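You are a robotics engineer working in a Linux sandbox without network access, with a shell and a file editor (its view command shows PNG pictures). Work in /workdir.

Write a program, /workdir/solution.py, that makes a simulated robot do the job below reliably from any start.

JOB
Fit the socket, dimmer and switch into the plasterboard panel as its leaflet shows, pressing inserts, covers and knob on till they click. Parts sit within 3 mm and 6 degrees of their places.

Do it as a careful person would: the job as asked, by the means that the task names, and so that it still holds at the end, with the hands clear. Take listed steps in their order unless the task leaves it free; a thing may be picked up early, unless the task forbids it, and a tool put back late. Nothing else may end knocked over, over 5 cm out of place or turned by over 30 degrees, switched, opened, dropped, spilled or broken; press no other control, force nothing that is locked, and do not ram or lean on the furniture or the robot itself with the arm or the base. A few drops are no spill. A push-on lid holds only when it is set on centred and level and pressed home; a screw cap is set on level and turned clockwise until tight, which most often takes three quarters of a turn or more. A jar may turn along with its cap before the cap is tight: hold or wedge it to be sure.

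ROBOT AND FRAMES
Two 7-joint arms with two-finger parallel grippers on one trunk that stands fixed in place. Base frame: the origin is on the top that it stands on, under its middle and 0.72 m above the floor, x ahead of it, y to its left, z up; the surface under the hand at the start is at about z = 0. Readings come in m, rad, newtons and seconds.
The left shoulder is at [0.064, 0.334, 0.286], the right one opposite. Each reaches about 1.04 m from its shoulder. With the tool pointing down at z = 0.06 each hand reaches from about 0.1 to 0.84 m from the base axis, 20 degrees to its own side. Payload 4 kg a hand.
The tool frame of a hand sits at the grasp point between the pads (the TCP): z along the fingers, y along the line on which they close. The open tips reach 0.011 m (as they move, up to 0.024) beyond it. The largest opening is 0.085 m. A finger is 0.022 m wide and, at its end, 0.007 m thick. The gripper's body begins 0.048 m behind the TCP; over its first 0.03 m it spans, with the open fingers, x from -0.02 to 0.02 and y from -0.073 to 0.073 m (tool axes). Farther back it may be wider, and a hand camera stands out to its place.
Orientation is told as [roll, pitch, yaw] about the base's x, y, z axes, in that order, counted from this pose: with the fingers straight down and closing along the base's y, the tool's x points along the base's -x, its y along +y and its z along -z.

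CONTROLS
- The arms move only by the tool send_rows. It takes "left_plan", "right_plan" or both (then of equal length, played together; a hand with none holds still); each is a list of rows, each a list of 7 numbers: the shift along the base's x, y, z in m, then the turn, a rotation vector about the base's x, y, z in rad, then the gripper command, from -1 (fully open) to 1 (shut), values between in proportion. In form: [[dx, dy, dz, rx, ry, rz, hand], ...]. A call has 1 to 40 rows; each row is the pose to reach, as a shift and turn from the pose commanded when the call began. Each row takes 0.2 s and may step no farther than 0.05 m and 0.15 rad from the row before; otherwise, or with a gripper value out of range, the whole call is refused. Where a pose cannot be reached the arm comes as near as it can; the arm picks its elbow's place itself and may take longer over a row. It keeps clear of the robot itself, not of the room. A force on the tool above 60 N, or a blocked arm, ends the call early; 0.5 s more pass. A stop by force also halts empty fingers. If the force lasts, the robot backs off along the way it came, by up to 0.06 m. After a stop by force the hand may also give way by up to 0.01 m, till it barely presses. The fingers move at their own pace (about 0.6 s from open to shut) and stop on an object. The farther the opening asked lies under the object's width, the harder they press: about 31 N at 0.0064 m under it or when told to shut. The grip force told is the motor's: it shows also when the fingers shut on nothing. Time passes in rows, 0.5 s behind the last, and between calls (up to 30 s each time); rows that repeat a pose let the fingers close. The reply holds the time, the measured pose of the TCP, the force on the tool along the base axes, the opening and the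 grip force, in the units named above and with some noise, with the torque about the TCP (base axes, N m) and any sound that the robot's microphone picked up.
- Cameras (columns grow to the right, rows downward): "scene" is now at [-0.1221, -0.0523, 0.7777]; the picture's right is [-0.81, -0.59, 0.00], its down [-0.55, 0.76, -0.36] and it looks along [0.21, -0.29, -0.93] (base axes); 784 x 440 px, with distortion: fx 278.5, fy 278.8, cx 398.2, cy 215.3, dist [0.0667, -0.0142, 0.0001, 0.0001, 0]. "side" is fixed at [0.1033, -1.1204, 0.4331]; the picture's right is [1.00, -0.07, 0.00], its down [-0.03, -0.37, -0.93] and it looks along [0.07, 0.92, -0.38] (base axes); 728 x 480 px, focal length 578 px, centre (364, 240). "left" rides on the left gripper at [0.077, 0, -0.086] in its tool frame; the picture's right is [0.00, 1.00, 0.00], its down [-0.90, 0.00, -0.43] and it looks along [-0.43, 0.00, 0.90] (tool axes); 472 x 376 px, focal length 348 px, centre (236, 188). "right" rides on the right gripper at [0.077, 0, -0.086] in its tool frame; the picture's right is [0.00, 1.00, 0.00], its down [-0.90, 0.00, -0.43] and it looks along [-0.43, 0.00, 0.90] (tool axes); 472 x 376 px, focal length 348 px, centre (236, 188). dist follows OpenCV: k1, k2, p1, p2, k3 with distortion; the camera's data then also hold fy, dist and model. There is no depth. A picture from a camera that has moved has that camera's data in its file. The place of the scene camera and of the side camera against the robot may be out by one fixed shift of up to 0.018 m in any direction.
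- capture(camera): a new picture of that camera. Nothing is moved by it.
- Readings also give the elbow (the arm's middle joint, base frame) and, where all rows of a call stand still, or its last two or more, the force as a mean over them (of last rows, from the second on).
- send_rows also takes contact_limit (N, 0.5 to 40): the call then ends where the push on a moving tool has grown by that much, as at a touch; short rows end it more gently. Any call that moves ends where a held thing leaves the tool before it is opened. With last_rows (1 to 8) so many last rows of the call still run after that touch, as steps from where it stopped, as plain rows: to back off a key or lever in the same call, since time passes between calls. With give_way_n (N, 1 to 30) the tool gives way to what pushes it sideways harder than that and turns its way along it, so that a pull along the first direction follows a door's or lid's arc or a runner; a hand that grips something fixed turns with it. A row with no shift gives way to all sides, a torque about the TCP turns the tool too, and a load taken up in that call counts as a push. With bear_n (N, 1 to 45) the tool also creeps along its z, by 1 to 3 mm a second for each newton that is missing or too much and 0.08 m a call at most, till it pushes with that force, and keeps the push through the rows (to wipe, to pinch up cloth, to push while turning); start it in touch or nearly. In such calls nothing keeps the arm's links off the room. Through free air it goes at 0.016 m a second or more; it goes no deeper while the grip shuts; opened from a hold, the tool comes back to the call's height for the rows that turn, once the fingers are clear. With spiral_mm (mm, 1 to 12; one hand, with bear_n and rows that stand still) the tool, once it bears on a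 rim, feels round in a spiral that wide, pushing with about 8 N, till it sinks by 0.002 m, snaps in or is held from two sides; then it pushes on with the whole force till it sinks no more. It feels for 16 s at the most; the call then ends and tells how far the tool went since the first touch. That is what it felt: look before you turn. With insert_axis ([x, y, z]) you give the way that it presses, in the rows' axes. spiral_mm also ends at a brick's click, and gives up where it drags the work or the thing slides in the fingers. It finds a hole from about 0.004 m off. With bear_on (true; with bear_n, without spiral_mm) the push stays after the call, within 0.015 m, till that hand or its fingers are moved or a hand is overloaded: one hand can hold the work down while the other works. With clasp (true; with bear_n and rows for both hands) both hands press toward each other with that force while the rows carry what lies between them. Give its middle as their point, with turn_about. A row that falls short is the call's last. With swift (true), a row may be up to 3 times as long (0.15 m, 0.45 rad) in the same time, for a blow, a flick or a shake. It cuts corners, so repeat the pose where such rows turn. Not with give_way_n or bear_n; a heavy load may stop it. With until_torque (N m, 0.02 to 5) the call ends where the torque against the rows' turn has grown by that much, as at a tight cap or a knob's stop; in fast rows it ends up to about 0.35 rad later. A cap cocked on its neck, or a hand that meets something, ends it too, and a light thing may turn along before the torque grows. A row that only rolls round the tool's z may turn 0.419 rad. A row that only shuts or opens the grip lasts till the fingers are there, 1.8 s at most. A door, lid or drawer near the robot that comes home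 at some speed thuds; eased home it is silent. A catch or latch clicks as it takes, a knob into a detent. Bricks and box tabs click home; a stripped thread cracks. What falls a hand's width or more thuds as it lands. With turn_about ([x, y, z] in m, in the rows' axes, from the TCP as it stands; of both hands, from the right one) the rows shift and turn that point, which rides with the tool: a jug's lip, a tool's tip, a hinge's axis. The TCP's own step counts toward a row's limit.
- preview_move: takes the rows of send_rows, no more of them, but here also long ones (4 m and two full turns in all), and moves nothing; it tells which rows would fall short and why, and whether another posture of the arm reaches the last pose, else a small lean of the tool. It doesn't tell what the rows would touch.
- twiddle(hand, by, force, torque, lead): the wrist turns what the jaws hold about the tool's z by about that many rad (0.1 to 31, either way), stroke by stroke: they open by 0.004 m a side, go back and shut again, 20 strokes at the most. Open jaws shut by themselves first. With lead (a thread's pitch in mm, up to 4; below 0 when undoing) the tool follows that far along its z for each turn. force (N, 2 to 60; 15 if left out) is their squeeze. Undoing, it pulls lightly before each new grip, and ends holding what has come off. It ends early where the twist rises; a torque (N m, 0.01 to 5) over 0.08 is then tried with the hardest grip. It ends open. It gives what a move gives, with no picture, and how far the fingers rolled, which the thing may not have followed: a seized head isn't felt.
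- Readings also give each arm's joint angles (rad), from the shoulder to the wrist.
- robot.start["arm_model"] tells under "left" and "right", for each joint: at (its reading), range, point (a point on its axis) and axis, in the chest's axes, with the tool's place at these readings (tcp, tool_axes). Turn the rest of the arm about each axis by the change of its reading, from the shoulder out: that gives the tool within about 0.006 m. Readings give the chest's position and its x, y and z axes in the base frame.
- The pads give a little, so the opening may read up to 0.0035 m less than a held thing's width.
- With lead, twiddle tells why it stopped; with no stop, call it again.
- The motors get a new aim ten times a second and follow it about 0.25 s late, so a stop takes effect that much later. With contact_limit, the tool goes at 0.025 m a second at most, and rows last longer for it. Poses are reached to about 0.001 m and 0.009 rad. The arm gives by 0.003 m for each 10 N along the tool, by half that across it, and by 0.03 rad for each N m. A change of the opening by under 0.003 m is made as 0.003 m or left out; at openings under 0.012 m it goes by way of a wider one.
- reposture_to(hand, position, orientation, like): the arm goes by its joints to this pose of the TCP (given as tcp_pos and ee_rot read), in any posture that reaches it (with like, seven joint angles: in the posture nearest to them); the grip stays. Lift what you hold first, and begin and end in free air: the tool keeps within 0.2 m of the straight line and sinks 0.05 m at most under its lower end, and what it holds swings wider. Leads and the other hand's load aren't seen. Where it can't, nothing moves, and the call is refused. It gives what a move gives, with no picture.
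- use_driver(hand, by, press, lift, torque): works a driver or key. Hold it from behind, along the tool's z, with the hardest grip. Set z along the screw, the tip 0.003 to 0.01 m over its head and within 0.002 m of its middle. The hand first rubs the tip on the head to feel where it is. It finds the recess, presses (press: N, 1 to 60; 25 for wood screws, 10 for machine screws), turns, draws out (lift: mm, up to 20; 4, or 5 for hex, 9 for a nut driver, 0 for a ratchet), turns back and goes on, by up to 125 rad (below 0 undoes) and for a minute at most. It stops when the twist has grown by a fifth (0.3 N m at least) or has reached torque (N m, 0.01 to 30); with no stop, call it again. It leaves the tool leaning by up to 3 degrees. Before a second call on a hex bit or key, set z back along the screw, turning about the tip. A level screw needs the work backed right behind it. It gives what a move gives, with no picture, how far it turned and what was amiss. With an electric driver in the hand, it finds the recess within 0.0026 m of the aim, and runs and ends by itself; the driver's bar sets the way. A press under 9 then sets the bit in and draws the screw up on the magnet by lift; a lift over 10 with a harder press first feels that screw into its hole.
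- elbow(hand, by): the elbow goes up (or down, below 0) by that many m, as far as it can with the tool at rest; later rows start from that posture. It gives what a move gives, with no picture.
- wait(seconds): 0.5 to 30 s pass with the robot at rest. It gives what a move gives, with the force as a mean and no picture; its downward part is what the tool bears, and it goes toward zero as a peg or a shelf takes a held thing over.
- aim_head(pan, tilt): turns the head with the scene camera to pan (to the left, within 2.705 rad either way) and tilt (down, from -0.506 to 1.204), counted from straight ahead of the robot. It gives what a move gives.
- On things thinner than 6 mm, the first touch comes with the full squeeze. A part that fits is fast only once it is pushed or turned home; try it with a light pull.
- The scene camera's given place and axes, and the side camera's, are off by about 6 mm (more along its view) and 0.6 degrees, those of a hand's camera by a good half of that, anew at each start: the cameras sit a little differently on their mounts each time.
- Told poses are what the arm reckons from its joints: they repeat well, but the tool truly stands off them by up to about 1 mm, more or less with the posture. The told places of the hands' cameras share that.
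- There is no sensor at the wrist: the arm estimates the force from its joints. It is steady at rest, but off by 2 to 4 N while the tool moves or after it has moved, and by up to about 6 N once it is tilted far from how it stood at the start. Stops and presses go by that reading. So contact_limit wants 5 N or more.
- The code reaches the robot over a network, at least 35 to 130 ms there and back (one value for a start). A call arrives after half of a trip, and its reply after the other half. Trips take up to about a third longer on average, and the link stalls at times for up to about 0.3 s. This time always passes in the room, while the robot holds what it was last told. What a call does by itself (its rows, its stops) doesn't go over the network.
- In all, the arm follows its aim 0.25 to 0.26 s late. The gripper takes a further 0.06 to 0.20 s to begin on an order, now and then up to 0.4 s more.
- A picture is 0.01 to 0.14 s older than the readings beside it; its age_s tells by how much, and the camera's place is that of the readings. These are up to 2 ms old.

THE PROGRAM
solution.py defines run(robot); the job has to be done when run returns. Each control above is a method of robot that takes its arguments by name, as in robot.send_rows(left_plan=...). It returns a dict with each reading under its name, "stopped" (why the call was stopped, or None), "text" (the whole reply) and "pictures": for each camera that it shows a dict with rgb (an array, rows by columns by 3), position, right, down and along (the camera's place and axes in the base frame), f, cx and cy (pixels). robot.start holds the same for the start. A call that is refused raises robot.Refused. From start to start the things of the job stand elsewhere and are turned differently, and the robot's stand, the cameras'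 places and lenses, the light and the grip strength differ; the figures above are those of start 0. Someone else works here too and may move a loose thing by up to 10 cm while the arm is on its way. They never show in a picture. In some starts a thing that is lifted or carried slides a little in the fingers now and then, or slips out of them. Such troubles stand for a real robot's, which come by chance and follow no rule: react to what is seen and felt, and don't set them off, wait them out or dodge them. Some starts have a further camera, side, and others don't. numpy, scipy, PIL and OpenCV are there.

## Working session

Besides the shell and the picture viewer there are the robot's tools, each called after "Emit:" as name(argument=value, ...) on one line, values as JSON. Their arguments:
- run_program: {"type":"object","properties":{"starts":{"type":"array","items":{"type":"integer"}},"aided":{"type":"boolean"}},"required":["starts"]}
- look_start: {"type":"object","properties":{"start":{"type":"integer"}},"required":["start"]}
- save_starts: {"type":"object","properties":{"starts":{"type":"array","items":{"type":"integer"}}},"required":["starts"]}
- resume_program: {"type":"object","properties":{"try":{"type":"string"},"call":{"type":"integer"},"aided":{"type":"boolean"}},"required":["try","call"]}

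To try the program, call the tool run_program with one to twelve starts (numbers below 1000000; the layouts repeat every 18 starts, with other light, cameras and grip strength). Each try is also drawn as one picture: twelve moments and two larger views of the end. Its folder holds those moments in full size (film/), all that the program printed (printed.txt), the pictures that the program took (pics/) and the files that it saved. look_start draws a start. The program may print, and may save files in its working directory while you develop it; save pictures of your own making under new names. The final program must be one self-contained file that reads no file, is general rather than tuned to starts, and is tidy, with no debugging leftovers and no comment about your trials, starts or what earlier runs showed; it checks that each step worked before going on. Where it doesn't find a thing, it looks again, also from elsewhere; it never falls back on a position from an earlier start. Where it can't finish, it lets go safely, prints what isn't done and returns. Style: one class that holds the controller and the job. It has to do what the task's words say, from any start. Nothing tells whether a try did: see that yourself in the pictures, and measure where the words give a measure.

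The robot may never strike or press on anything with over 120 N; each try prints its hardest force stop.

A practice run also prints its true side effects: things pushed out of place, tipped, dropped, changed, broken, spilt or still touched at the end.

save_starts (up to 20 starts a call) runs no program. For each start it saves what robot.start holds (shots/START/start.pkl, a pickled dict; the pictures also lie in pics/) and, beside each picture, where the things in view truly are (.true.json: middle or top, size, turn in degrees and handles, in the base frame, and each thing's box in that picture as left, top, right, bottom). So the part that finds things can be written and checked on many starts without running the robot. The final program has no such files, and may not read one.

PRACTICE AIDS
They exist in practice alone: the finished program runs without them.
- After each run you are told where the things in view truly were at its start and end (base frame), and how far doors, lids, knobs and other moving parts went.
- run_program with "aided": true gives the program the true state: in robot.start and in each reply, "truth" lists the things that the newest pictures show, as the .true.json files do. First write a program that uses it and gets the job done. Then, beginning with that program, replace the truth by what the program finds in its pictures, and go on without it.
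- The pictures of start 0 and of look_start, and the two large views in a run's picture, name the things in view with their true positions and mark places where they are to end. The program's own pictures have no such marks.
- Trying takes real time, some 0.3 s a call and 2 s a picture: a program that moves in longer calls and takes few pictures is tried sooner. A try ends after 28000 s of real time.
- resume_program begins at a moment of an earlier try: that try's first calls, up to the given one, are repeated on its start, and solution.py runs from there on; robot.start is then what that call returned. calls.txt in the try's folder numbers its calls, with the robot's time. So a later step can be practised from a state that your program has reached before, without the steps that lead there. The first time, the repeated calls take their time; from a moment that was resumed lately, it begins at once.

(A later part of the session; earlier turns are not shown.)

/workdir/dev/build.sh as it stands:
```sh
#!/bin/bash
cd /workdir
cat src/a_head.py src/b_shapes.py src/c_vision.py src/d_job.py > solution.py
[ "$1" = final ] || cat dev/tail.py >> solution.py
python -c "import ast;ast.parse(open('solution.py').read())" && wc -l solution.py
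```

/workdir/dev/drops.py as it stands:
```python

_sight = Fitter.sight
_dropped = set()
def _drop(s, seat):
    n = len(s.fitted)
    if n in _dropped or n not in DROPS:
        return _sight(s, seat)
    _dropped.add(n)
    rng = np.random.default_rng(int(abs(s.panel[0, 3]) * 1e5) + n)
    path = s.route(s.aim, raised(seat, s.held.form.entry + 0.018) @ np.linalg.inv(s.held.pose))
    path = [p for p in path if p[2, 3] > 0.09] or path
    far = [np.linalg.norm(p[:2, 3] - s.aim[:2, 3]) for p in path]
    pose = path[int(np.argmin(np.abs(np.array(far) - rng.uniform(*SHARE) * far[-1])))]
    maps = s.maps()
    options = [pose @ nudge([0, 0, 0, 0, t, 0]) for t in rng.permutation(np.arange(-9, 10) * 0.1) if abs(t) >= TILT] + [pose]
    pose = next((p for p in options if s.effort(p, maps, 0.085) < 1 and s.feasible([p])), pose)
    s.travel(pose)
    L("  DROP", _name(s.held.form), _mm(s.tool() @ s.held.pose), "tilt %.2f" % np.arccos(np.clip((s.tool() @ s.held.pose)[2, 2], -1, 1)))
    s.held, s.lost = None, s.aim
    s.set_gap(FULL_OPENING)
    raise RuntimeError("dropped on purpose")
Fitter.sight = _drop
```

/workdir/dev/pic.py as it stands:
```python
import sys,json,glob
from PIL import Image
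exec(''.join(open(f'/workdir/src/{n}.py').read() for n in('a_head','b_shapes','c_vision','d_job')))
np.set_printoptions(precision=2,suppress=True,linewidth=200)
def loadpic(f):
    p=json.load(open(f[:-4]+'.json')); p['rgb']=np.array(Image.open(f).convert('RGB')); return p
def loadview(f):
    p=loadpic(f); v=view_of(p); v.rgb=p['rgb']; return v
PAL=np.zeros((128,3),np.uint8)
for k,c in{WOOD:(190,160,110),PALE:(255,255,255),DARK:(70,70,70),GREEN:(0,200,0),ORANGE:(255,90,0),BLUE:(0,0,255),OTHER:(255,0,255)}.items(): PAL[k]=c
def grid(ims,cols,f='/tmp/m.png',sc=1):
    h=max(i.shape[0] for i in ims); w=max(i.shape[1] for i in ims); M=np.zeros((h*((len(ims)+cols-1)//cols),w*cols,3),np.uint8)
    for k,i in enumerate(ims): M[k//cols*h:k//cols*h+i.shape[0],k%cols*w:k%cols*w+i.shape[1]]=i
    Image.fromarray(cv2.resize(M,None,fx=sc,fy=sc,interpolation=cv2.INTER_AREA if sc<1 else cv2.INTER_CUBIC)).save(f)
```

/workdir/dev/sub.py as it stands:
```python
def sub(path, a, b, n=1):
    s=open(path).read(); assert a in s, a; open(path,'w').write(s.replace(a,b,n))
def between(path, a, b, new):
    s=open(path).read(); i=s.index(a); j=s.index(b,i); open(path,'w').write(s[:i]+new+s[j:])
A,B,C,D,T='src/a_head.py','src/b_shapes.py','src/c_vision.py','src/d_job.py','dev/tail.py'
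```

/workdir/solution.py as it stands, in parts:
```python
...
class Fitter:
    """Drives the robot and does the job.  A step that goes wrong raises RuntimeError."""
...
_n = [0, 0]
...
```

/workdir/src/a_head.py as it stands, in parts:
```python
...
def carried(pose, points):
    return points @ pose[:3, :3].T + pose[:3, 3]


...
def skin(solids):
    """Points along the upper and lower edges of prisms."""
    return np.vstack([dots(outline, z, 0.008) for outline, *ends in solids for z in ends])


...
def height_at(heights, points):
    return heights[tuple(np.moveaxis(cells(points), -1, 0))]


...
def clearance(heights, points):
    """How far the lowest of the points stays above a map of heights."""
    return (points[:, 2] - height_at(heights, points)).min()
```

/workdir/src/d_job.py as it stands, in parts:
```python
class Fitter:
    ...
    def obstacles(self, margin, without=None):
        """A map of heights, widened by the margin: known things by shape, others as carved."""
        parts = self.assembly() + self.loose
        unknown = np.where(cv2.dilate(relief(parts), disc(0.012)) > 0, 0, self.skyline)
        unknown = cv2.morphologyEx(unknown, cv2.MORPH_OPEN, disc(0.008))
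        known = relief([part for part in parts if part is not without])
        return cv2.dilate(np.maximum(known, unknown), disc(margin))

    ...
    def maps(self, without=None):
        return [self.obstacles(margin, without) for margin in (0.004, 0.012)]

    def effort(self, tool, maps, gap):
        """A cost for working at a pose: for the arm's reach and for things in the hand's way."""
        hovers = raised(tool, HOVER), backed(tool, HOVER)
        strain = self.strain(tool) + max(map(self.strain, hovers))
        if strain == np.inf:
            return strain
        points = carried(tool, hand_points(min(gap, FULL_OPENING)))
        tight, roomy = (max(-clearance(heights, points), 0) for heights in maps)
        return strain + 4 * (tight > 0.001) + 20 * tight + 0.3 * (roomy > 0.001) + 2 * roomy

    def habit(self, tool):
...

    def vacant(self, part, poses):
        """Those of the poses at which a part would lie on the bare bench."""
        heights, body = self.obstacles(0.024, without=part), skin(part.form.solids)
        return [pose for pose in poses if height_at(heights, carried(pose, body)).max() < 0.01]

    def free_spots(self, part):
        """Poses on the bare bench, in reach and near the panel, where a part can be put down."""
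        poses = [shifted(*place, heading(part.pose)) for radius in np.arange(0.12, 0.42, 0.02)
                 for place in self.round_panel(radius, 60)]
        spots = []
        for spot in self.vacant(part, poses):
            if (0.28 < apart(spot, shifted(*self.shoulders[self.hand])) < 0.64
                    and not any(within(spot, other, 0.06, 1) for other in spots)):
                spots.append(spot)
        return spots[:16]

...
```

```bash
cd /workdir; for s in 129 135 133; do echo "--- $s"; sed -n "/== start ('wall box', 0/,/== ('socket insert'/p" runs/052_start$s/log.txt | grep -v "travel\|measure" | cut -c1-170; done
```

```text
--- 129
== start ('wall box', 0)
  plan wall box [428.5 -77.3  -0. ] 16.5 cost 0.11 turn -158 lean -0.07 final
  plan wall box [428.2 -77.5  -0.2] 16.5 cost -0.19 turn -158 lean -0.07 final
  held  [-0.2  0.2  0.1] [ 0. -3.  0.] sup 0.99 top 0.13
  drift 1 [-0.3 -0.2 -0.1] [0. 0. 0.] sup 0.86 n 113
   #54 t=112 {'contact_limit': 7} z=103.9 tip=86.3 F [-0.5, -0.9, 1.0] w 0.0673 the force on the tool changed by as much 
  lower_in True [-0.7 -0.7 41.2] [2. 3. 0.]
  drift 1 [-0.3 -0.2 -0.1] [-0.  0.  0.] sup 0.95 n 231
  inspect [-0.7  0.3 -0.2] [ 2. -3. 52.] sup 1.00 n 144
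== ('wall box', 0) None t=116 #58
== start ('wall box', 1)
  plan wall box [250.3 -56.2  -0.1] 10.5 cost 0.21 turn -158 lean -0.14 final
  plan wall box [249.7 -56.4  -0.1] 10.5 cost -0.09 turn -158 lean -0.14 final
  held  [ 0.1  0.5 -0.3] [ 5.  0. -0.] sup 0.99 top 0.13
  drift 2 [-0.4  0.2  0. ] [-1. -0.  7.] sup 0.84 n 225
   #79 t=145 {'contact_limit': 7} z=76.2 tip=58.0 F [1.2, -0.6, 3.4] w 0.0673 the force on the tool changed by as much 
  lower_in True [-0.1 -0.4 12.3] [-1.  3. -0.]
  drift 2 [-0.7  0.6  0.1] [-0. -1.  4.] sup 0.86 n 291
  inspect [ 0.3 -0.2 -0.2] [  2.  -1. -26.] sup 1.00 n 144
== ('wall box', 1) None t=149 #83
== start ('wall box', 2)
  plan wall box [142.3 -29.3  -0. ] 3.0 cost 0.27 turn 180 lean -0.14 final
  plan wall box [141.5 -29.4  -0.1] 3.0 cost -0.03 turn 180 lean -0.14 final
  held  [0.1 0.1 0.4] [2. 4. 0.] sup 1.00 top 0.13
  drift 3 [-0.2  0.3  0.2] [-0. -0. -1.] sup 0.89 n 218
   #105 t=181 {'contact_limit': 7} z=74.8 tip=56.7 F [1.3, -4.0, 3.6] w 0.0673 the force on the tool changed by as much 
  lower_in True [-0.3 -0.8 11.5] [-3. -5. -1.]
  drift 3 [-0.4  1.   0.2] [-0. -0. -1.] sup 0.85 n 240
  inspect [-0.1 -0.9 -0.3] [ 1. -1.  0.] sup 1.00 n 144
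== ('wall box', 2) None t=185 #109
== start ('socket insert', 0)
  plan socket insert [ 432.7 -463.5   -0. ] 89.5 cost 0.20 turn 180 lean -0.07 final
  plan socket insert [ 433. -464.    0.] 89.6 cost -0.10 turn 180 lean -0.07 final
  held  [0.1 0.2 0. ] [ 9. -0.  5.] sup 0.90 top 0.13
  drift 4 [-0.2  0.4 -0.2] [-0. -0.  0.] sup 0.87 n 257
   #129 t=215 {'contact_limit': 7} z=83.9 tip=61.1 F [-0.8, -2.5, 1.4] w 0.0441 the force on the tool changed by as much 
  lower_in True [-0.1 -0.4  1.2] [ 1.  0. -5.]
  held  [ 0.3 -0.4  0.3] [ 1. -1. -5.] sup 0.92 top 0.13
  TURN 0.6 w 0.0441 [2.0, -2.1, 0.6] 35.4
  held  [ 0.2 -0.3  0.3] [ 1. -1. -6.] sup 0.94 top 0.13
   #133 t=218 {'contact_limit': 22} z=81.9 tip=59.1 F [4.3, -1.3, -1.2] w 0.0441 the force on the tool changed by as much snap
  drift 4 [-0.1 -0.  -0.2] [0. 0. 0.] sup 0.91 n 412
  inspect [ 0.2 -1.  -0.2] [-4. -4.  4.] sup 0.96 n 165
== ('socket insert', 0) None t=223 #137
--- 135
== start ('wall box', 0)
  plan wall box [277.4 -58.2  -0.1] -21.0 cost 0.11 turn -135 lean -0.07 final
  plan wall box [277.1 -59.   -0.1] -21.0 cost -0.19 turn -135 lean -0.07 final
  held  [0.1 0.3 0.2] [ 7. -4.  0.] sup 0.95 top 0.13
  drift 1 [ 0.1 -0.2 -0.1] [-0.  0. -0.] sup 0.90 n 140
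   #51 t=110 {'contact_limit': 7} z=74.5 tip=56.8 F [0.2, -0.7, 2.0] w 0.0673 the force on the tool changed by as much 
  lower_in True [ 0.4 -0.4 11.9] [-6.  3.  2.]
  drift 1 [ 0.1 -0.1 -0.2] [ 0. -0. -0.] sup 0.96 n 247
  inspect [-0.4  0.8 -0.2] [  4.  -1. -52.] sup 1.00 n 144
== ('wall box', 0) None t=114 #55
== start ('wall box', 1)
  plan wall box [150.1 -63.2   0. ] -33.0 cost 0.24 turn -158 lean -0.14 final
  plan wall box [149.7 -63.7  -0.3] -31.5 cost -0.06 turn -158 lean -0.14 final
  RECOVER #63 pic 17  w 0.0853 [154.3 -64.3  70.1] 171.2 sup 0.03 ['wall box: it was not between the fingers']
  SEARCH wall box [228.5  -3.9  23.5] #70-83 [('[228.1  -4.3  -0.3] -37.5', 'tilt 0.00')] merits [(596, 0.0), (596, 0.0), (596, 0.0), (596, 0.0)]
  plan wall box [228.1  -4.3  -0.3] -37.5 cost 0.24 turn -158 lean -0.14 final
  plan wall box [228.   -4.1  -0.3] -40.5 cost -0.06 turn -158 lean -0.14 final
  held  [0.  0.4 0.2] [ 1.  0. -0.] sup 1.00 top 0.13
  drift 2 [-0.1  0.5  0. ] [-1. -1.  4.] sup 0.85 n 241
   #102 t=234 {'contact_limit': 7} z=75.6 tip=57.4 F [-0.8, -1.4, 1.0] w 0.0673 the force on the tool changed by as much 
  lower_in True [-0.3  0.2 12.1] [6. 0. 0.]
  drift 2 [-0.2  0.7  0.2] [-0. -0.  4.] sup 0.92 n 338
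  inspect [-0.3 -0.4 -0.4] [ 2. -3. 52.] sup 1.00 n 144
== ('wall box', 1) None t=238 #106
== start ('wall box', 2)
  plan wall box [414.1  -3.1  -0. ] -21.0 cost 0.38 turn 135 lean -0.14 final
  plan wall box [413.5  -3.3  -0.1] -24.0 cost 0.08 turn 135 lean -0.14 final
  held  [ 0.   0.5 -0.2] [ 2. -6. -0.] sup 0.95 top 0.13
  drift 3 [-0.2 -0.2 -0. ] [0. 0. 1.] sup 0.89 n 168
   #129 t=274 {'contact_limit': 7} z=74.9 tip=56.7 F [0.2, -1.1, 0.0] w 0.0673 the force on the tool changed by as much 
  lower_in True [-0.1  0.2 11.2] [ 2. -1. -3.]
  drift 3 [-0.   0.1  0.3] [ 1. -0.  1.] sup 1.00 n 337
  inspect [-0.8 -0.7 -0.3] [-1. -2. -0.] sup 0.99 n 143
== ('wall box', 2) None t=278 #133
== start ('socket insert', 0)
  plan socket insert [ 517.2 -480.6   -0. ] 74.4 cost 0.11 turn 112 lean -0.07 final
  plan socket insert [ 516.5 -481.    -0.3] 74.3 cost -0.19 turn 112 lean -0.07 final
  held  [0.9 0.8 0.7] [1. 3. 0.] sup 0.77 top 0.13
  held  [1.2 1.  0.8] [1. 5. 2.] sup 0.89 top 0.13
  held SLID [1.3 1.4 1.1] [12.  6. -1.] sup 0.89 top 0.13
  held  [0.1 0.1 0.2] [ 3. -1. -1.] sup 0.88 top 0.13
  drift 4 [-0.4  0.  -0.2] [ 0. -0. -1.] sup 0.78 n 175
   #160 t=318 {'contact_limit': 7} z=84.0 tip=61.2 F [0.0, -1.3, 1.6] w 0.0435 the force on the tool changed by as much 
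  lower_in True [0.2 0.  2.4] [-10.  -4.   5.]
  held  [ 0.  -0.2 -0.3] [ 1. -4. 11.] sup 0.86 top 0.13
  TURN -0.9 w 0.0435 [1.9, -2.3, -0.4] 32.1
  held  [-0.1 -0.3 -0.5] [ 1. -3. 10.] sup 0.84 top 0.13
  TURN 0.5 w 0.0435 [-0.2, -1.0, 0.1] 32.0
  held  [ 0.1 -0.3 -0.3] [ 2. -4. 10.] sup 0.86 top 0.13
   #166 t=322 {'contact_limit': 22} z=82.4 tip=59.7 F [-0.4, -1.2, 1.4] w 0.0435 the force on the tool changed by as much snap
  drift 4 [-0.5 -0.1 -0.3] [ 0. -0.  0.] sup 0.90 n 283
  inspect [-0.1 -0.2 -0.4] [  1.  -0. -11.] sup 0.95 n 162
== ('socket insert', 0) None t=327 #170
--- 133
== start ('wall box', 0)
  plan wall box [217.9 -59.8  -0.1] 9.0 cost 0.11 turn -135 lean -0.07 final
  plan wall box [217.7 -60.1  -0.2] 10.5 cost -0.19 turn -135 lean -0.07 final
  held  [-0.4  0.5  0.4] [ 4. -2. -0.] sup 0.96 top 0.13
  drift 1 [ 0.3 -0.1  0. ] [-0.  0. -0.] sup 0.87 n 132
   #56 t=128 {'contact_limit': 7} z=74.3 tip=56.6 F [-2.2, -0.1, 1.7] w 0.0671 the force on the tool changed by as much 
  lower_in True [ 0.5  0.1 11.7] [-0. -1.  4.]
  drift 1 [-0.  -0.3 -0. ] [-0.  0. -1.] sup 0.93 n 231
  inspect [-0.4  0.2 -0.2] [  2.   1. -26.] sup 0.99 n 143
== ('wall box', 0) None t=133 #60
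== start ('wall box', 1)
  plan wall box [328.4 -56.   -0. ] 7.5 cost 0.21 turn -158 lean -0.14 final
  plan wall box [328.2 -56.1   0. ] 7.5 cost -0.09 turn -158 lean -0.14 final
  held  [0.5 0.6 0.2] [ 2. -3.  0.] sup 1.00 top 0.13
  drift 2 [0.1 0.3 0. ] [-0. -0.  4.] sup 0.92 n 245
   #81 t=162 {'contact_limit': 7} z=75.4 tip=57.1 F [-1.5, 0.0, 3.2] w 0.0671 the force on the tool changed by as much 
  lower_in True [-0.2  0.2 12. ] [ 6.  2. -1.]
  drift 2 [0.  0.4 0.2] [-1. -0.  3.] sup 0.92 n 300
  inspect [ 0.7 -0.9 -0.3] [ 2. -1. 52.] sup 0.99 n 142
== ('wall box', 1) None t=167 #85
== start ('wall box', 2)
  plan wall box [435.1 -41.5  -0.1] -27.0 cost 0.76 turn 135 lean -0.21 final
  plan wall box [435.2 -41.8  -0.3] -27.0 cost 0.46 turn 135 lean -0.21 final
  held  [-0.  -0.  -0.1] [-3. -5. -0.] sup 0.98 top 0.13
  drift 3 [ 0.3 -0.2 -0. ] [ 0.  1. -1.] sup 0.78 n 160
   #107 t=203 {'contact_limit': 7} z=75.6 tip=56.7 F [-1.2, -2.9, 1.9] w 0.0668 the force on the tool changed by as much 
  lower_in True [ 0.3  0.2 11.4] [-1.  0. -3.]
  drift 3 [0.3 0.1 0.1] [ 0.  1. -0.] sup 0.87 n 315
  inspect [-1.3  0.3 -0.3] [ -3.   1. 183.] sup 0.99 n 142
   #113 t=214 {'contact_limit': 7} z=79.1 tip=57.3 F [-0.2, -1.0, 3.4] w 0.0551 the force on the tool changed by as much 
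  TURN -10.5 w 0.0556 [-0.4, -0.6, 8.8] 1.9
  drift 3 [0.2 0.1 0.1] [ 0.  1. -0.] sup 0.89 n 320
  inspect [-0.7 -0.4 -0.3] [ -3.   2. -26.] sup 1.00 n 144
== ('wall box', 2) None t=220 #119
== start ('socket insert', 0)
  plan socket insert [ 382.5 -480.4   -0. ] 91.5 cost 0.11 turn 90 lean -0.07 final
  plan socket insert [ 382.6 -480.5   -0.1] 91.5 cost -0.19 turn 90 lean -0.07 final
  held  [0.6 0.3 0.2] [ 2. -5.  8.] sup 0.79 top 0.13
  held  [0.8 0.2 0.4] [ 2. -5.  2.] sup 0.85 top 0.13
  held SLID [0.9 0.4 0.5] [ 7. -6. -1.] sup 0.85 top 0.13
  held  [0.1 0.  0. ] [ 1. -1. -0.] sup 0.85 top 0.13
  drift 4 [ 0.7 -0.4  0.2] [-0. -0. -1.] sup 0.78 n 219
   #146 t=258 {'contact_limit': 7} z=84.3 tip=61.5 F [-0.1, -1.3, 1.9] w 0.0439 the force on the tool changed by as much 
  lower_in True [0.1 0.  1.7] [-4. -1. -4.]
  held  [-0.2  0.2 -0.2] [1. 1. 0.] sup 0.83 top 0.13
   #148 t=260 {'contact_limit': 22} z=82.9 tip=60.1 F [-2.6, 0.7, -0.5] w 0.0439 the force on the tool changed by as much snap
  drift 4 [ 0.3 -0.3  0.1] [0. 0. 4.] sup 0.82 n 268
  inspect [-0.8  0.4 -0.7] [-1.  4. -4.] sup 0.91 n 155
== ('socket insert', 0) None t=264 #152
```

```bash
cd /workdir; cat dev/replan.py; grep -h "plan frame" runs/052*/log.txt | cut -c1-120; grep -h "plan " runs/05[2]*/log.txt runs/04[0-9]*/log.txt | grep -v RELAY | awk '{for(i=1;i<=NF;i++) if($i=="cost" && $(i+1)>2) print}' | cut -c1-120 | head -40
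```

```text
exec(open('/workdir/dev/pic.py').read())
import pickle,time
def fitter(run):
    st=pickle.load(open(f'/workdir/runs/{run}/state.pkl','rb'))
    f=Fitter.__new__(Fitter); f.__dict__.update(st); f.skyline=st['skyline'].astype(np.float32)
    f.loose=[thing(SHAPES[k],p,merit=2,view=None) for k,p in st['loose']]; f.fitted=[]; f.failed_grasps=[]; f.held=None
    f.feasible=lambda p:True; f.find=lambda form,seat:None
    return f
if __name__=='__main__':
  for run in sys.argv[1:]:
    f=fitter(run); out=[]; t=time.time()
    for kind,g in STEPS:
        form=SHAPES[kind]
        for k in range(4):
            try: p=f.choose(form,f.panel@shifted(GANGS[g],0,form.home))
            except RuntimeError as e: out.append(f'{kind} {e}'); break
            f.forget(p.part); f.skyline[cv2.dilate(relief([p.part]), disc(0.012)) > 0] = 0
            f.readings={f.hand+'_opening':p.hold.grip.width}; f.held=thing(form,np.linalg.inv(p.hold.grasp))
            r=f.route(raised(p.part.pose@p.hold.grasp,0.03),raised(p.goal@p.hold.grasp,form.entry+0.018 if p.final else 0.03)); top=max((q@f.held.pose)[2,3] for q in r); f.held=None
            out.append(f"{kind[:3]} {p.cost:.1f}"+(f"^{top:.2f}" if top>0.125 else '')+('' if p.final else ' R'))
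            if p.final: f.fitted.append(thing(form,p.goal)); break
            f.loose.append(thing(form,p.goal,merit=2,view=None))
    print(run,'%.0fs'%(time.time()-t),'; '.join(out))
  plan frame [ 419.9 -278.4   -0.2] 89.9 cost 0.89 turn 180 lean -0.28 final
  plan frame [ 420.3 -278.2   -0.2] 89.9 cost 0.59 turn 180 lean -0.28 final
  plan frame [ 430.8 -256.1   -0. ] 98.1 cost 0.56 turn 180 lean -0.28 final
  plan frame [ 430.4 -256.1   -0.2] 98.1 cost 0.26 turn 180 lean -0.28 final
  plan frame [ 424.5 -290.9    0. ] 86.0 cost 2.13 turn 180 lean 0.00 ('RELAY', '[460.3  -5.3   0. ] 86.0')
  plan frame [ 424.1 -290.5   -0.2] 86.0 cost 1.26 turn 180 lean -0.28 final
  plan frame [ 424.1 -290.5   -0.2] 86.0 cost 0.62 turn 180 lean -0.28 final
  plan frame [ 416.3 -281.    -0.2] 84.3 cost 0.89 turn 180 lean -0.28 final
  plan frame [ 416.3 -281.7   -0.1] 84.3 cost 0.59 turn 180 lean -0.28 final
  plan frame [ 398.6 -270.3   -0.1] 103.6 cost 2.48 turn 180 lean -0.35 ('RELAY', '[ 421.1 -101.9    0. ] 103.6')
  plan frame [ 397.8 -268.5   -0.1] 103.6 cost 2.18 turn 180 lean -0.35 ('RELAY', '[ 421.1 -101.9    0. ] 103.6')
  plan frame [ 421.1 -101.9    0. ] 103.6 cost 0.56 turn 180 lean -0.28 final
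  plan frame [ 421.4 -101.8   -0. ] 103.7 cost 0.26 turn 180 lean -0.28 final
  plan frame [ 372.3 -254.4   -0. ] 89.4 cost 5.99 turn 180 lean -0.28 final
  plan frame [ 371.9 -254.3   -0.4] 89.3 cost 5.69 turn 180 lean -0.28 final
  plan frame [ 371.9 -254.3   -0.4] 89.3 cost 6.08 turn 180 lean -0.21 final
  plan frame [ 372.1 -254.2   -0.3] 89.3 cost 5.78 turn 180 lean -0.21 final
  plan frame [ 372.1 -254.2   -0.3] 89.3 cost 6.14 turn -0 lean 0.28 final
  plan frame [ 371.9 -254.8   -0.2] 89.3 cost 5.84 turn -0 lean 0.28 final
  plan frame [ 371.9 -254.8   -0.2] 89.3 cost 6.16 turn 180 lean -0.21 final
  plan frame [ 371.9 -254.1   -0.3] 89.3 cost 5.86 turn 180 lean -0.21 final
  plan frame [ 371.9 -254.1   -0.3] 89.3 cost 6.23 turn -0 lean 0.21 final
  plan frame [ 372.1 -254.7   -0.1] 89.3 cost 5.92 turn -0 lean 0.21 final
  plan frame [ 372.1 -254.7   -0.1] 89.3 cost 6.34 turn -0 lean 0.21 final
  plan frame [ 372.  -254.6   -0.2] 89.3 cost 6.04 turn -0 lean 0.21 final
  plan frame [ 372.  -254.6   -0.2] 89.3 cost 6.62 turn 180 lean 0.00 ('RELAY', '[ 406.4 -214.5    0. ] 89.3')
  plan frame [ 371.8 -254.1   -0.1] 89.3 cost 6.32 turn 180 lean 0.00 ('RELAY', '[ 406.4 -214.5    0. ] 89.3')
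  plan frame [ 406.4 -214.5    0. ] 89.3 cost 5.21 turn 180 lean -0.28 final
  plan frame [ 406.3 -215.    -0.3] 89.4 cost 4.92 turn 180 lean -0.28 final
  plan frame [ 425.  -242.9   -0.3] 94.5 cost 0.56 turn 180 lean -0.28 final
  plan frame [ 425.5 -243.6   -0.2] 94.4 cost 0.26 turn 180 lean -0.28 final
  plan frame [ 420.3 -285.3   -0.3] 93.6 cost 0.95 turn 180 lean -0.35 final
  plan frame [ 420.9 -285.2   -0.2] 93.6 cost 0.65 turn 180 lean -0.35 final
  plan frame [ 439.5 -272.4   -0.2] 53.7 cost 1.02 turn -0 lean 0.21 final
  plan frame [ 439.7 -271.2   -0.5] 53.8 cost 0.72 turn -0 lean 0.21 final
  plan frame [ 436.9 -273.9    0.1] 73.5 cost 1.26 turn 180 lean -0.28 final
  plan frame [ 436.5 -274.1   -0.4] 73.5 cost 0.96 turn 180 lean -0.28 final
  plan frame [ 406.2 -355.1   -0.2] 98.5 cost 2.01 turn -0 lean 0.00 ('RELAY', '[ 460.7 -502.3    0. ] 98.5')
  plan frame [ 406.2 -355.4   -0. ] 98.6 cost 1.71 turn -0 lean 0.00 ('RELAY', '[ 460.7 -502.3    0. ] 98.6')
  plan frame [ 460.7 -502.3    0. ] 98.6 cost 0.61 turn 180 lean -0.28 final
  plan frame [ 459.8 -502.9   -0.4] 98.5 cost 0.31 turn 180 lean -0.28 final
  plan frame [ 412.3 -229.    -0.3] 102.7 cost 2.21 turn -0 lean 0.00 ('RELAY', '[ 424.3 -353.5    0. ] 102.7')
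  plan frame [ 412.8 -228.3   -0.2] 102.7 cost 1.91 turn -0 lean 0.00 ('RELAY', '[ 424.3 -353.5    0. ] 102.7')
  plan frame [ 424.3 -353.5    0. ] 102.7 cost 0.60 turn 180 lean -0.35 final
  plan frame [ 425.1 -354.5    0. ] 102.6 cost 0.30 turn 180 lean -0.35 final
  plan socket cover [153.5  78.6   0. ] 80.5 cost 8.27 turn 180 lean 0.00 final
  plan dimmer insert [ 205.4 -502.9    0. ] 18.5 cost 5.56 turn 180 lean -0.21 final
  plan frame [ 372.3 -254.4   -0. ] 89.4 cost 5.99 turn 180 lean -0.28 final
  plan frame [ 371.9 -254.3   -0.4] 89.3 cost 5.69 turn 180 lean -0.28 final
  plan frame [ 371.9 -254.3   -0.4] 89.3 cost 6.08 turn 180 lean -0.21 final
  plan frame [ 372.1 -254.2   -0.3] 89.3 cost 5.78 turn 180 lean -0.21 final
  plan frame [ 372.1 -254.2   -0.3] 89.3 cost 6.14 turn -0 lean 0.28 final
  plan frame [ 371.9 -254.8   -0.2] 89.3 cost 5.84 turn -0 lean 0.28 final
  plan frame [ 371.9 -254.8   -0.2] 89.3 cost 6.16 turn 180 lean -0.21 final
  plan frame [ 371.9 -254.1   -0.3] 89.3 cost 5.86 turn 180 lean -0.21 final
  plan frame [ 371.9 -254.1   -0.3] 89.3 cost 6.23 turn -0 lean 0.21 final
  plan frame [ 372.1 -254.7   -0.1] 89.3 cost 5.92 turn -0 lean 0.21 final
  plan frame [ 372.1 -254.7   -0.1] 89.3 cost 6.34 turn -0 lean 0.21 final
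  plan frame [ 372.  -254.6   -0.2] 89.3 cost 6.04 turn -0 lean 0.21 final
  plan frame [ 406.4 -214.5    0. ] 89.3 cost 5.21 turn 180 lean -0.28 final
  plan frame [ 406.3 -215.    -0.3] 89.4 cost 4.92 turn 180 lean -0.28 final
  plan knob [ 335.2 -656.5    0.1] 0.0 cost 8.33 turn 135 lean 0.28 final
  plan socket cover [243.4  82.7  -0.1] 67.6 cost 8.34 turn 180 lean 0.00 final
  plan switch rocker [356.6  68.2  -0.1] 119.1 cost 8.25 turn 180 lean 0.35 final
  plan switch rocker [356.8  68.7  -0.1] 118.9 cost 7.95 turn 180 lean 0.35 final
  plan dimmer insert [ 217.2 -481.7   -0. ] 25.0 cost 4.96 turn 180 lean -0.21 final
```

```bash
cd /workdir; cat > /tmp/e.py <<'EOF'
exec(open('dev/sub.py').read())
between(D, "    def vacant(self, part, poses):", "    def free_spots", '''    def vacant(self, part, poses, margin=0.024):
        """Those of the poses at which a part would have bare bench under and round it."""
        heights, body = self.obstacles(margin, without=part), skin(part.form.solids)
        return [pose for pose in poses if height_at(heights, carried(pose, body)).max() < 0.01]

''')
sub(D, "        for spot in self.vacant(part, poses):", "        for spot in self.vacant(part, poses, 0.044) + self.vacant(part, poses):")
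sub(D, "for margin in (0.004, 0.012)]", "for margin in (0.0, 0.004, 0.012)]")
sub(D, '''        tight, roomy = (max(-clearance(heights, points), 0) for heights in maps)
        return strain + 4 * (tight > 0.001) + 20 * tight + 0.3 * (roomy > 0.001) + 2 * roomy
''', '''        depths = np.array([max(-clearance(heights, points), 0) for heights in maps])
        return strain + (depths > 0.001) @ (3, 4, 0.3) + depths @ (40, 20, 2)
''')
EOF
python /tmp/e.py; dev/build.sh; sed -n 1,12p dev/pic.py | cut -c1-200; time python dev/replan.py $(cd runs; ls -d 052_*) | cut -c1-260
```

```text
1701 solution.py
import sys,json,glob
from PIL import Image
exec(''.join(open(f'/workdir/src/{n}.py').read() for n in('a_head','b_shapes','c_vision','d_job')))
np.set_printoptions(precision=2,suppress=True,linewidth=200)
def loadpic(f):
    p=json.load(open(f[:-4]+'.json')); p['rgb']=np.array(Image.open(f).convert('RGB')); return p
def loadview(f):
    p=loadpic(f); v=view_of(p); v.rgb=p['rgb']; return v
PAL=np.zeros((128,3),np.uint8)
for k,c in{WOOD:(190,160,110),PALE:(255,255,255),DARK:(70,70,70),GREEN:(0,200,0),ORANGE:(255,90,0),BLUE:(0,0,255),OTHER:(255,0,255)}.items(): PAL[k]=c
def grid(ims,cols,f='/tmp/m.png',sc=1):
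    h=max(i.shape[0] for i in ims); w=max(i.shape[1] for i in ims); M=np.zeros((h*((len(ims)+cols-1)//cols),w*cols,3),np.uint8)
052_start126 7s wal 0.1; wal 0.2; wal 1.7 R; wal 0.3; soc 0.1; dim 6.8^0.30 R; dim 0.2; swi 0.2; fra 0.9; soc 1.6 R; soc 0.1; dim 0.4^0.30; swi 0.2; kno 0.3
052_start127 5s wal 0.1; wal 0.3; wal 1.6 R; wal 0.3; soc 0.1; dim 0.4; swi 0.2; fra 0.6; soc 0.1; dim 0.2; swi 0.7; kno 0.2
052_start128 5s wal 0.1; wal 0.2; wal 0.3; soc 0.1; dim 0.3; swi 0.7; fra 2.1 R; fra 0.5; soc 9.1^0.18 R; soc 0.1; dim 0.2; swi 0.2; kno 0.2
052_start129 4s wal 0.1; wal 0.2; wal 0.3; soc 0.2; dim 0.7; swi 1.3; fra 0.9; soc 1.9 R; soc 0.1; dim 0.2; swi 2.0 R; swi 0.2; kno 0.3
052_start130 8s wal 0.1; wal 0.2; wal 0.3; soc 0.1^0.15; dim 7.1^0.15 R; dim 0.2^0.14; swi 0.8^0.15; fra 2.5 R; fra 0.6; soc 0.1; dim 0.3^0.15; swi 1.6^0.18 R; swi 0.2^0.18; kno 2.9 R; kno 0.2
052_start131 4s wal 0.1; wal 0.2; wal 1.6 R; wal 0.3; soc 0.1; dim 0.5; swi 5.9 R; swi 0.2; fra 2.0 R; fra 0.6; soc 0.6; dim 0.3; swi 0.2; kno 0.3
052_start132 3s wal 0.1; wal 0.2; wal 0.3; soc 0.4^0.18; dim 0.3; swi 1.5^0.18 R; swi 0.2; fra 0.6; soc 0.5; dim 0.6; swi 0.7; kno 0.2^0.15
052_start133 4s wal 0.1; wal 0.2; wal 0.8; soc 0.1; dim 1.5 R; dim 0.2; swi 0.5; fra 0.9; soc 0.1; dim 0.2; swi 0.7; kno 12.3 R; kno 0.2
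052_start134 3s wal 0.1; wal 0.2; wal 0.3; soc 0.1; dim 22.3 R; dim 0.2; swi 0.2; fra 1.0; soc 1.2; dim 0.3; swi 0.2; kno 0.2
052_start135 3s wal 0.1; wal 0.2; wal 0.4; soc 0.1; dim 0.3; swi 1.7 R; swi 0.2; fra 1.3; soc 0.5; dim 0.2; swi 0.2; kno 0.6
052_start136 5s wal 0.1; wal 0.4; wal 1.1; soc 0.1^0.18; dim 2.1 R; dim 0.5; swi 0.2; fra 3.5 R; fra 0.9; soc 1.9 R; soc 0.1; dim 3.2 R; dim 0.2; swi 0.6; kno 0.3^0.15
052_start137 3s wal 0.1; wal 0.2; wal 0.3; soc 0.1; dim 0.7; swi 0.2; fra 2.2 R; fra 0.6; soc 7.7 R; soc 0.1; dim 0.2; swi 0.7; kno 0.3
real	0m56.299s
user	0m55.528s
sys	0m0.720s
```

```bash
cd /workdir; cat >> dev/drops.py <<'EOF'
_search = Fitter.search
def _budget(s, *a):
    if _n[0] > 1200: raise LookupError("budget of this test is used up")
    return _search(s, *a)
Fitter.search = _budget
EOF
dev/build.sh; echo 'DROPS, SHARE, TILT = (1,3,6,8,10), (0.0,0.3), 0.6' >> solution.py; cat dev/drops.py >> solution.py
```

```text
1701 solution.py
```

Emit:
run_program(starts=[138,139,140,141,142,143])

```text
start 138: the program ran to its end; ended at 1209 s after 673 calls; force stops 0; side effects: none; picture: runs/053_start138/film.png
truly, at the start (base frame, m): wall box middle [0.143, -0.103, 0.024], turned -122.0 degrees; wall box middle [0.308, -0.041, 0.024], turned -112.0 degrees; wall box middle [0.431, -0.083, 0.024], turned -92.0 degrees; triple frame middle [0.406, -0.264, 0.006], turned -82.0 degrees; socket insert middle [0.43, -0.489, 0.02], turned -112.0 degrees; dimmer insert middle [0.143, -0.494, 0.028], turned -87.0 degrees; switch insert middle [0.301, -0.52, 0.02], turned -99.0 degrees; socket cover middle [0.144, 0.073, 0.007], turned -118.0 degrees; dimmer cover middle [0.134, -0.617, 0.007], turned -97.0 degrees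; switch rocker middle [0.413, 0.039, 0.007], turned -83.0 degrees; dimmer knob middle [0.311, -0.652, 0.008], turned -84.0 degrees; worn stator middle [0.34, 0.155, 0.05], turned -90.0 degrees; wing nut middle [0.43, 0.17, 0.012], turned -120.0 degrees; panel leaflet middle [0.613, -0.261, 0.133], turned -95.0 degrees; new stator middle [0.24, 0.16, 0.05], turned -90.0 degrees; wing nut middle [0.43, 0.245, 0.012], turned -70.0 degrees
truly, at the end (base frame, m): wall box middle [0.26, -0.208, 0.034], turned -90.0 degrees; wall box middle [0.26, -0.352, 0.034], turned -90.0 degrees; triple frame middle [0.26, -0.28, 0.062], turned -90.0 degrees; socket insert middle [0.26, -0.209, 0.05], turned 90.0 degrees; dimmer insert middle [0.26, -0.28, 0.057], turned -90.0 degrees; switch insert middle [0.26, -0.351, 0.05], turned -90.0 degrees; socket cover middle [0.26, -0.209, 0.066], turned -90.0 degrees; dimmer cover middle [0.26, -0.28, 0.066], turned -90.0 degrees; switch rocker middle [0.26, -0.351, 0.066], turned -90.0 degrees; dimmer knob middle [0.26, -0.28, 0.082], turned -37.0 degrees; scrap tray middle [0.275, 0.545, 0.018], turned -90.0 degrees; outlet flange middle [0.405, 0.375, 0.027], turned -87.0 degrees; pump leaflet middle [0.649, 0.335, 0.133], turned -90.0 degrees; wing nut middle [0.43, 0.245, 0.012], turned -70.0 degrees; panel leaflet middle [0.613, -0.261, 0.133], turned -95.0 degrees
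wall box: dropped on purpose
socket insert: dropped on purpose
frame: it slipped out of the fingers
frame: dropped on purpose
dimmer cover: dropped on purpose
knob: dropped on purpose

start 139: the program ran to its end; ended at 1093 s after 600 calls; force stops 0; side effects: none; picture: runs/053_start139/film.png
truly, at the start (base frame, m): wall box middle [0.174, -0.035, 0.024], turned -103.0 degrees; wall box middle [0.329, -0.036, 0.024], turned -92.0 degrees; wall box middle [0.452, -0.008, 0.024], turned -72.0 degrees; triple frame middle [0.375, -0.276, 0.006], turned -89.0 degrees; socket insert middle [0.407, -0.552, 0.02], turned -96.0 degrees; dimmer insert middle [0.151, -0.443, 0.028], turned -70.0 degrees; switch insert middle [0.258, -0.514, 0.02], turned -102.0 degrees; socket cover middle [0.189, 0.074, 0.007], turned -80.0 degrees; dimmer cover middle [0.143, -0.633, 0.007], turned -65.0 degrees; switch rocker middle [0.356, 0.069, 0.007], turned -61.0 degrees; dimmer knob middle [0.342, -0.63, 0.008], turned -82.0 degrees; panel leaflet middle [0.6, -0.317, 0.133], turned -95.0 degrees; wing nut middle [0.43, 0.17, 0.012], turned -120.0 degrees; worn stator middle [0.34, 0.155, 0.05], turned -90.0 degrees; wing nut middle [0.43, 0.245, 0.012], turned -70.0 degrees; new stator middle [0.24, 0.16, 0.05], turned -90.0 degrees
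truly, at the end (base frame, m): wall box middle [0.26, -0.28, 0.034], turned -87.0 degrees; wall box middle [0.259, -0.209, 0.034], turned -92.0 degrees; wall box middle [0.26, -0.351, 0.034], turned -92.0 degrees; triple frame middle [0.26, -0.28, 0.062], turned -90.0 degrees; socket insert middle [0.26, -0.209, 0.05], turned -90.0 degrees; dimmer insert middle [0.26, -0.28, 0.057], turned -90.0 degrees; switch insert middle [0.26, -0.351, 0.05], turned -90.0 degrees; socket cover middle [0.26, -0.209, 0.066], turned -90.0 degrees; dimmer cover middle [0.26, -0.28, 0.066], turned -91.0 degrees; switch rocker middle [0.26, -0.351, 0.066], turned -90.0 degrees; dimmer knob middle [0.26, -0.28, 0.082], turned -47.0 degrees; scrap tray middle [0.275, 0.545, 0.018], turned -90.0 degrees; outlet flange middle [0.405, 0.375, 0.027], turned -87.0 degrees; panel leaflet middle [0.6, -0.317, 0.133], turned -95.0 degrees; pump leaflet middle [0.649, 0.335, 0.133], turned -90.0 degrees; wing nut middle [0.43, 0.245, 0.012], turned -70.0 degrees
wall box: dropped on purpose
socket insert: dropped on purpose
frame: dropped on purpose
dimmer cover: dropped on purpose
knob: dropped on purpose

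start 140: the program ran to its end; ended at 3076 s after 1311 calls; force stops 0; side effects: none; picture: runs/053_start140/film.png
truly, at the start (base frame, m): wall box middle [0.122, -0.167, 0.024], turned -54.0 degrees; wall box middle [0.239, -0.073, 0.024], turned -101.0 degrees; wall box middle [0.407, -0.035, 0.024], turned -76.0 degrees; triple frame middle [0.383, -0.213, 0.006], turned -96.0 degrees; socket insert middle [0.484, -0.533, 0.02], turned -83.0 degrees; dimmer insert middle [0.123, -0.485, 0.028], turned -85.0 degrees; switch insert middle [0.325, -0.481, 0.02], turned -98.0 degrees; socket cover middle [0.1, -0.026, 0.007], turned -73.0 degrees; dimmer cover middle [0.181, -0.575, 0.007], turned -92.0 degrees; switch rocker middle [0.388, 0.067, 0.007], turned -118.0 degrees; dimmer knob middle [0.309, -0.605, 0.008], turned -115.0 degrees; panel leaflet middle [0.595, -0.217, 0.133], turned -94.0 degrees; worn stator middle [0.34, 0.155, 0.05], turned -90.0 degrees; wing nut middle [0.43, 0.17, 0.012], turned -120.0 degrees; new stator middle [0.24, 0.16, 0.05], turned -90.0 degrees
truly, at the end (base frame, m): wall box middle [0.26, -0.352, 0.034], turned -91.0 degrees; wall box middle [0.26, -0.208, 0.034], turned -90.0 degrees; triple frame middle [0.26, -0.28, 0.062], turned -90.0 degrees; socket insert middle [0.26, -0.209, 0.05], turned 90.0 degrees; dimmer insert middle [0.26, -0.28, 0.057], turned -90.0 degrees; switch insert middle [0.26, -0.351, 0.05], turned -89.0 degrees; socket cover middle [0.26, -0.209, 0.066], turned -91.0 degrees; dimmer cover middle [0.26, -0.28, 0.066], turned 180.0 degrees; switch rocker middle [0.26, -0.351, 0.066], turned -89.0 degrees; dimmer knob middle [0.341, -0.6, 0.008], turned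 -123.0 degrees; scrap tray middle [0.275, 0.545, 0.018], turned -90.0 degrees; outlet flange middle [0.405, 0.375, 0.027], turned -87.0 degrees; pump leaflet middle [0.649, 0.335, 0.133], turned -90.0 degrees; wing nut middle [0.43, 0.245, 0.012], turned -70.0 degrees
wall box: dropped on purpose
socket insert: dropped on purpose
socket insert: it slipped out of the fingers
dimmer insert: it slipped out of the fingers
frame: dropped on purpose
dimmer cover: dropped on purpose
dimmer cover: something is in the way
dimmer cover: something is in the way
dimmer cover: something is in the way
dimmer cover: something is in the way
dimmer cover: something is in the way
dimmer cover: something is in the way
dimmer cover: something is in the way
dimmer cover: something is in the way
dimmer cover: it was not between the fingers
dimmer cover: it was not between the fingers
dimmer cover: something is in the way
knob: dropped on purpose
budget of this test is used up
Not fitted: knob

start 141: the program ran to its end; ended at 1047 s after 591 calls; force stops 0; side effects: none; picture: runs/053_start141/film.png
truly, at the start (base frame, m): wall box middle [0.109, -0.064, 0.024], turned -97.0 degrees; wall box middle [0.287, -0.068, 0.024], turned -100.0 degrees; wall box middle [0.416, -0.037, 0.024], turned -84.0 degrees; triple frame middle [0.409, -0.351, 0.006], turned -89.0 degrees; socket insert middle [0.395, -0.585, 0.02], turned -85.0 degrees; dimmer insert middle [0.169, -0.504, 0.028], turned -83.0 degrees; switch insert middle [0.294, -0.497, 0.02], turned -107.0 degrees; socket cover middle [0.247, 0.026, 0.007], turned -54.0 degrees; dimmer cover middle [0.221, -0.596, 0.007], turned -88.0 degrees; switch rocker middle [0.393, 0.051, 0.007], turned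 -74.0 degrees; dimmer knob middle [0.315, -0.632, 0.008], turned -95.0 degrees; worn stator middle [0.34, 0.155, 0.05], turned -90.0 degrees; panel leaflet middle [0.656, -0.266, 0.133], turned -93.0 degrees; wing nut middle [0.43, 0.17, 0.012], turned -120.0 degrees; new stator middle [0.24, 0.16, 0.05], turned -90.0 degrees
truly, at the end (base frame, m): wall box middle [0.26, -0.352, 0.034], turned -90.0 degrees; wall box middle [0.26, -0.28, 0.034], turned -89.0 degrees; wall box middle [0.261, -0.209, 0.034], turned -89.0 degrees; triple frame middle [0.26, -0.28, 0.062], turned -90.0 degrees; socket insert middle [0.26, -0.209, 0.05], turned -90.0 degrees; dimmer insert middle [0.26, -0.28, 0.057], turned -90.0 degrees; switch insert middle [0.26, -0.351, 0.05], turned -90.0 degrees; socket cover middle [0.26, -0.209, 0.066], turned -90.0 degrees; dimmer cover middle [0.26, -0.28, 0.066], turned 0.0 degrees; switch rocker middle [0.26, -0.351, 0.066], turned -90.0 degrees; dimmer knob middle [0.26, -0.28, 0.082], turned -43.0 degrees; scrap tray middle [0.275, 0.545, 0.018], turned -90.0 degrees; outlet flange middle [0.405, 0.375, 0.027], turned -87.0 degrees; pump leaflet middle [0.649, 0.335, 0.133], turned -90.0 degrees; wing nut middle [0.43, 0.245, 0.012], turned -70.0 degrees
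wall box: dropped on purpose
socket insert: dropped on purpose
socket insert: it was not between the fingers
frame: dropped on purpose
dimmer cover: dropped on purpose
knob: dropped on purpose

start 142: the program ran to its end; ended at 1374 s after 687 calls; force stops 0; side effects: none; picture: runs/053_start142/film.png
truly, at the start (base frame, m): wall box middle [0.108, -0.063, 0.024], turned -84.0 degrees; wall box middle [0.274, -0.042, 0.024], turned -107.0 degrees; wall box middle [0.408, -0.056, 0.024], turned -81.0 degrees; triple frame middle [0.402, -0.233, 0.006], turned -82.0 degrees; socket insert middle [0.434, -0.559, 0.02], turned -73.0 degrees; dimmer insert middle [0.181, -0.495, 0.028], turned -118.0 degrees; switch insert middle [0.329, -0.503, 0.02], turned -104.0 degrees; socket cover middle [0.175, 0.038, 0.007], turned -101.0 degrees; dimmer cover middle [0.196, -0.601, 0.007], turned -99.0 degrees; switch rocker middle [0.31, 0.063, 0.007], turned -78.0 degrees; dimmer knob middle [0.352, -0.597, 0.008], turned -116.0 degrees; worn stator middle [0.34, 0.155, 0.05], turned -90.0 degrees; panel leaflet middle [0.628, -0.233, 0.133], turned -100.0 degrees; wing nut middle [0.43, 0.17, 0.012], turned -120.0 degrees; new stator middle [0.24, 0.16, 0.05], turned -90.0 degrees
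truly, at the end (base frame, m): wall box middle [0.26, -0.28, 0.034], turned -90.0 degrees; wall box middle [0.26, -0.351, 0.034], turned 179.0 degrees; wall box middle [0.26, -0.209, 0.034], turned -94.0 degrees; triple frame middle [0.26, -0.28, 0.062], turned -90.0 degrees; socket insert middle [0.26, -0.209, 0.05], turned -90.0 degrees; dimmer insert middle [0.26, -0.28, 0.057], turned -90.0 degrees; switch insert middle [0.26, -0.351, 0.05], turned -90.0 degrees; socket cover middle [0.26, -0.209, 0.066], turned -90.0 degrees; dimmer cover middle [0.26, -0.28, 0.066], turned -90.0 degrees; switch rocker middle [0.26, -0.351, 0.066], turned -90.0 degrees; dimmer knob middle [0.26, -0.28, 0.082], turned -48.0 degrees; scrap tray middle [0.275, 0.545, 0.018], turned -90.0 degrees; outlet flange middle [0.405, 0.375, 0.027], turned -87.0 degrees; pump leaflet middle [0.649, 0.335, 0.133], turned -90.0 degrees; wing nut middle [0.43, 0.245, 0.012], turned -70.0 degrees
wall box: dropped on purpose
socket insert: dropped on purpose
frame: dropped on purpose
dimmer cover: dropped on purpose
knob: dropped on purpose

start 143: the program ran to its end; ended at 1988 s after 882 calls; force stops 0; side effects: none; picture: runs/053_start143/film.png
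truly, at the start (base frame, m): wall box middle [0.504, 0.241, 0.024], turned -166.0 degrees; wall box middle [0.605, 0.053, 0.024], turned -169.0 degrees; wall box middle [0.603, -0.13, 0.024], turned 152.0 degrees; triple frame middle [0.428, -0.035, 0.006], turned -173.0 degrees; socket insert middle [0.102, -0.089, 0.02], turned -179.0 degrees; dimmer insert middle [0.251, 0.238, 0.028], turned -177.0 degrees; switch insert middle [0.177, 0.027, 0.02], turned -175.0 degrees; socket cover middle [0.615, 0.148, 0.007], turned 175.0 degrees; dimmer cover middle [0.119, 0.2, 0.007], turned -169.0 degrees; switch rocker middle [0.719, -0.04, 0.007], turned 164.0 degrees; dimmer knob middle [0.1, 0.095, 0.008], turned 176.0 degrees; worn stator middle [0.805, 0.01, 0.05], turned 180.0 degrees
truly, at the end (base frame, m): wall box middle [0.441, 0.089, 0.034], turned -179.0 degrees; wall box middle [0.299, 0.089, 0.034], turned 180.0 degrees; wall box middle [0.37, 0.09, 0.034], turned -179.0 degrees; triple frame middle [0.37, 0.09, 0.062], turned -180.0 degrees; socket insert middle [0.441, 0.09, 0.05], turned 180.0 degrees; dimmer insert middle [0.37, 0.09, 0.057], turned 180.0 degrees; switch insert middle [0.299, 0.09, 0.05], turned -180.0 degrees; socket cover middle [0.441, 0.09, 0.066], turned -180.0 degrees; dimmer cover middle [0.37, 0.09, 0.066], turned 90.0 degrees; switch rocker middle [0.299, 0.09, 0.066], turned -180.0 degrees; dimmer knob middle [0.37, 0.09, 0.082], turned -139.0 degrees
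wall box: dropped on purpose
socket insert: dropped on purpose
frame: dropped on purpose
dimmer cover: dropped on purpose
switch rocker: it slipped out of the fingers
knob: dropped on purpose
```

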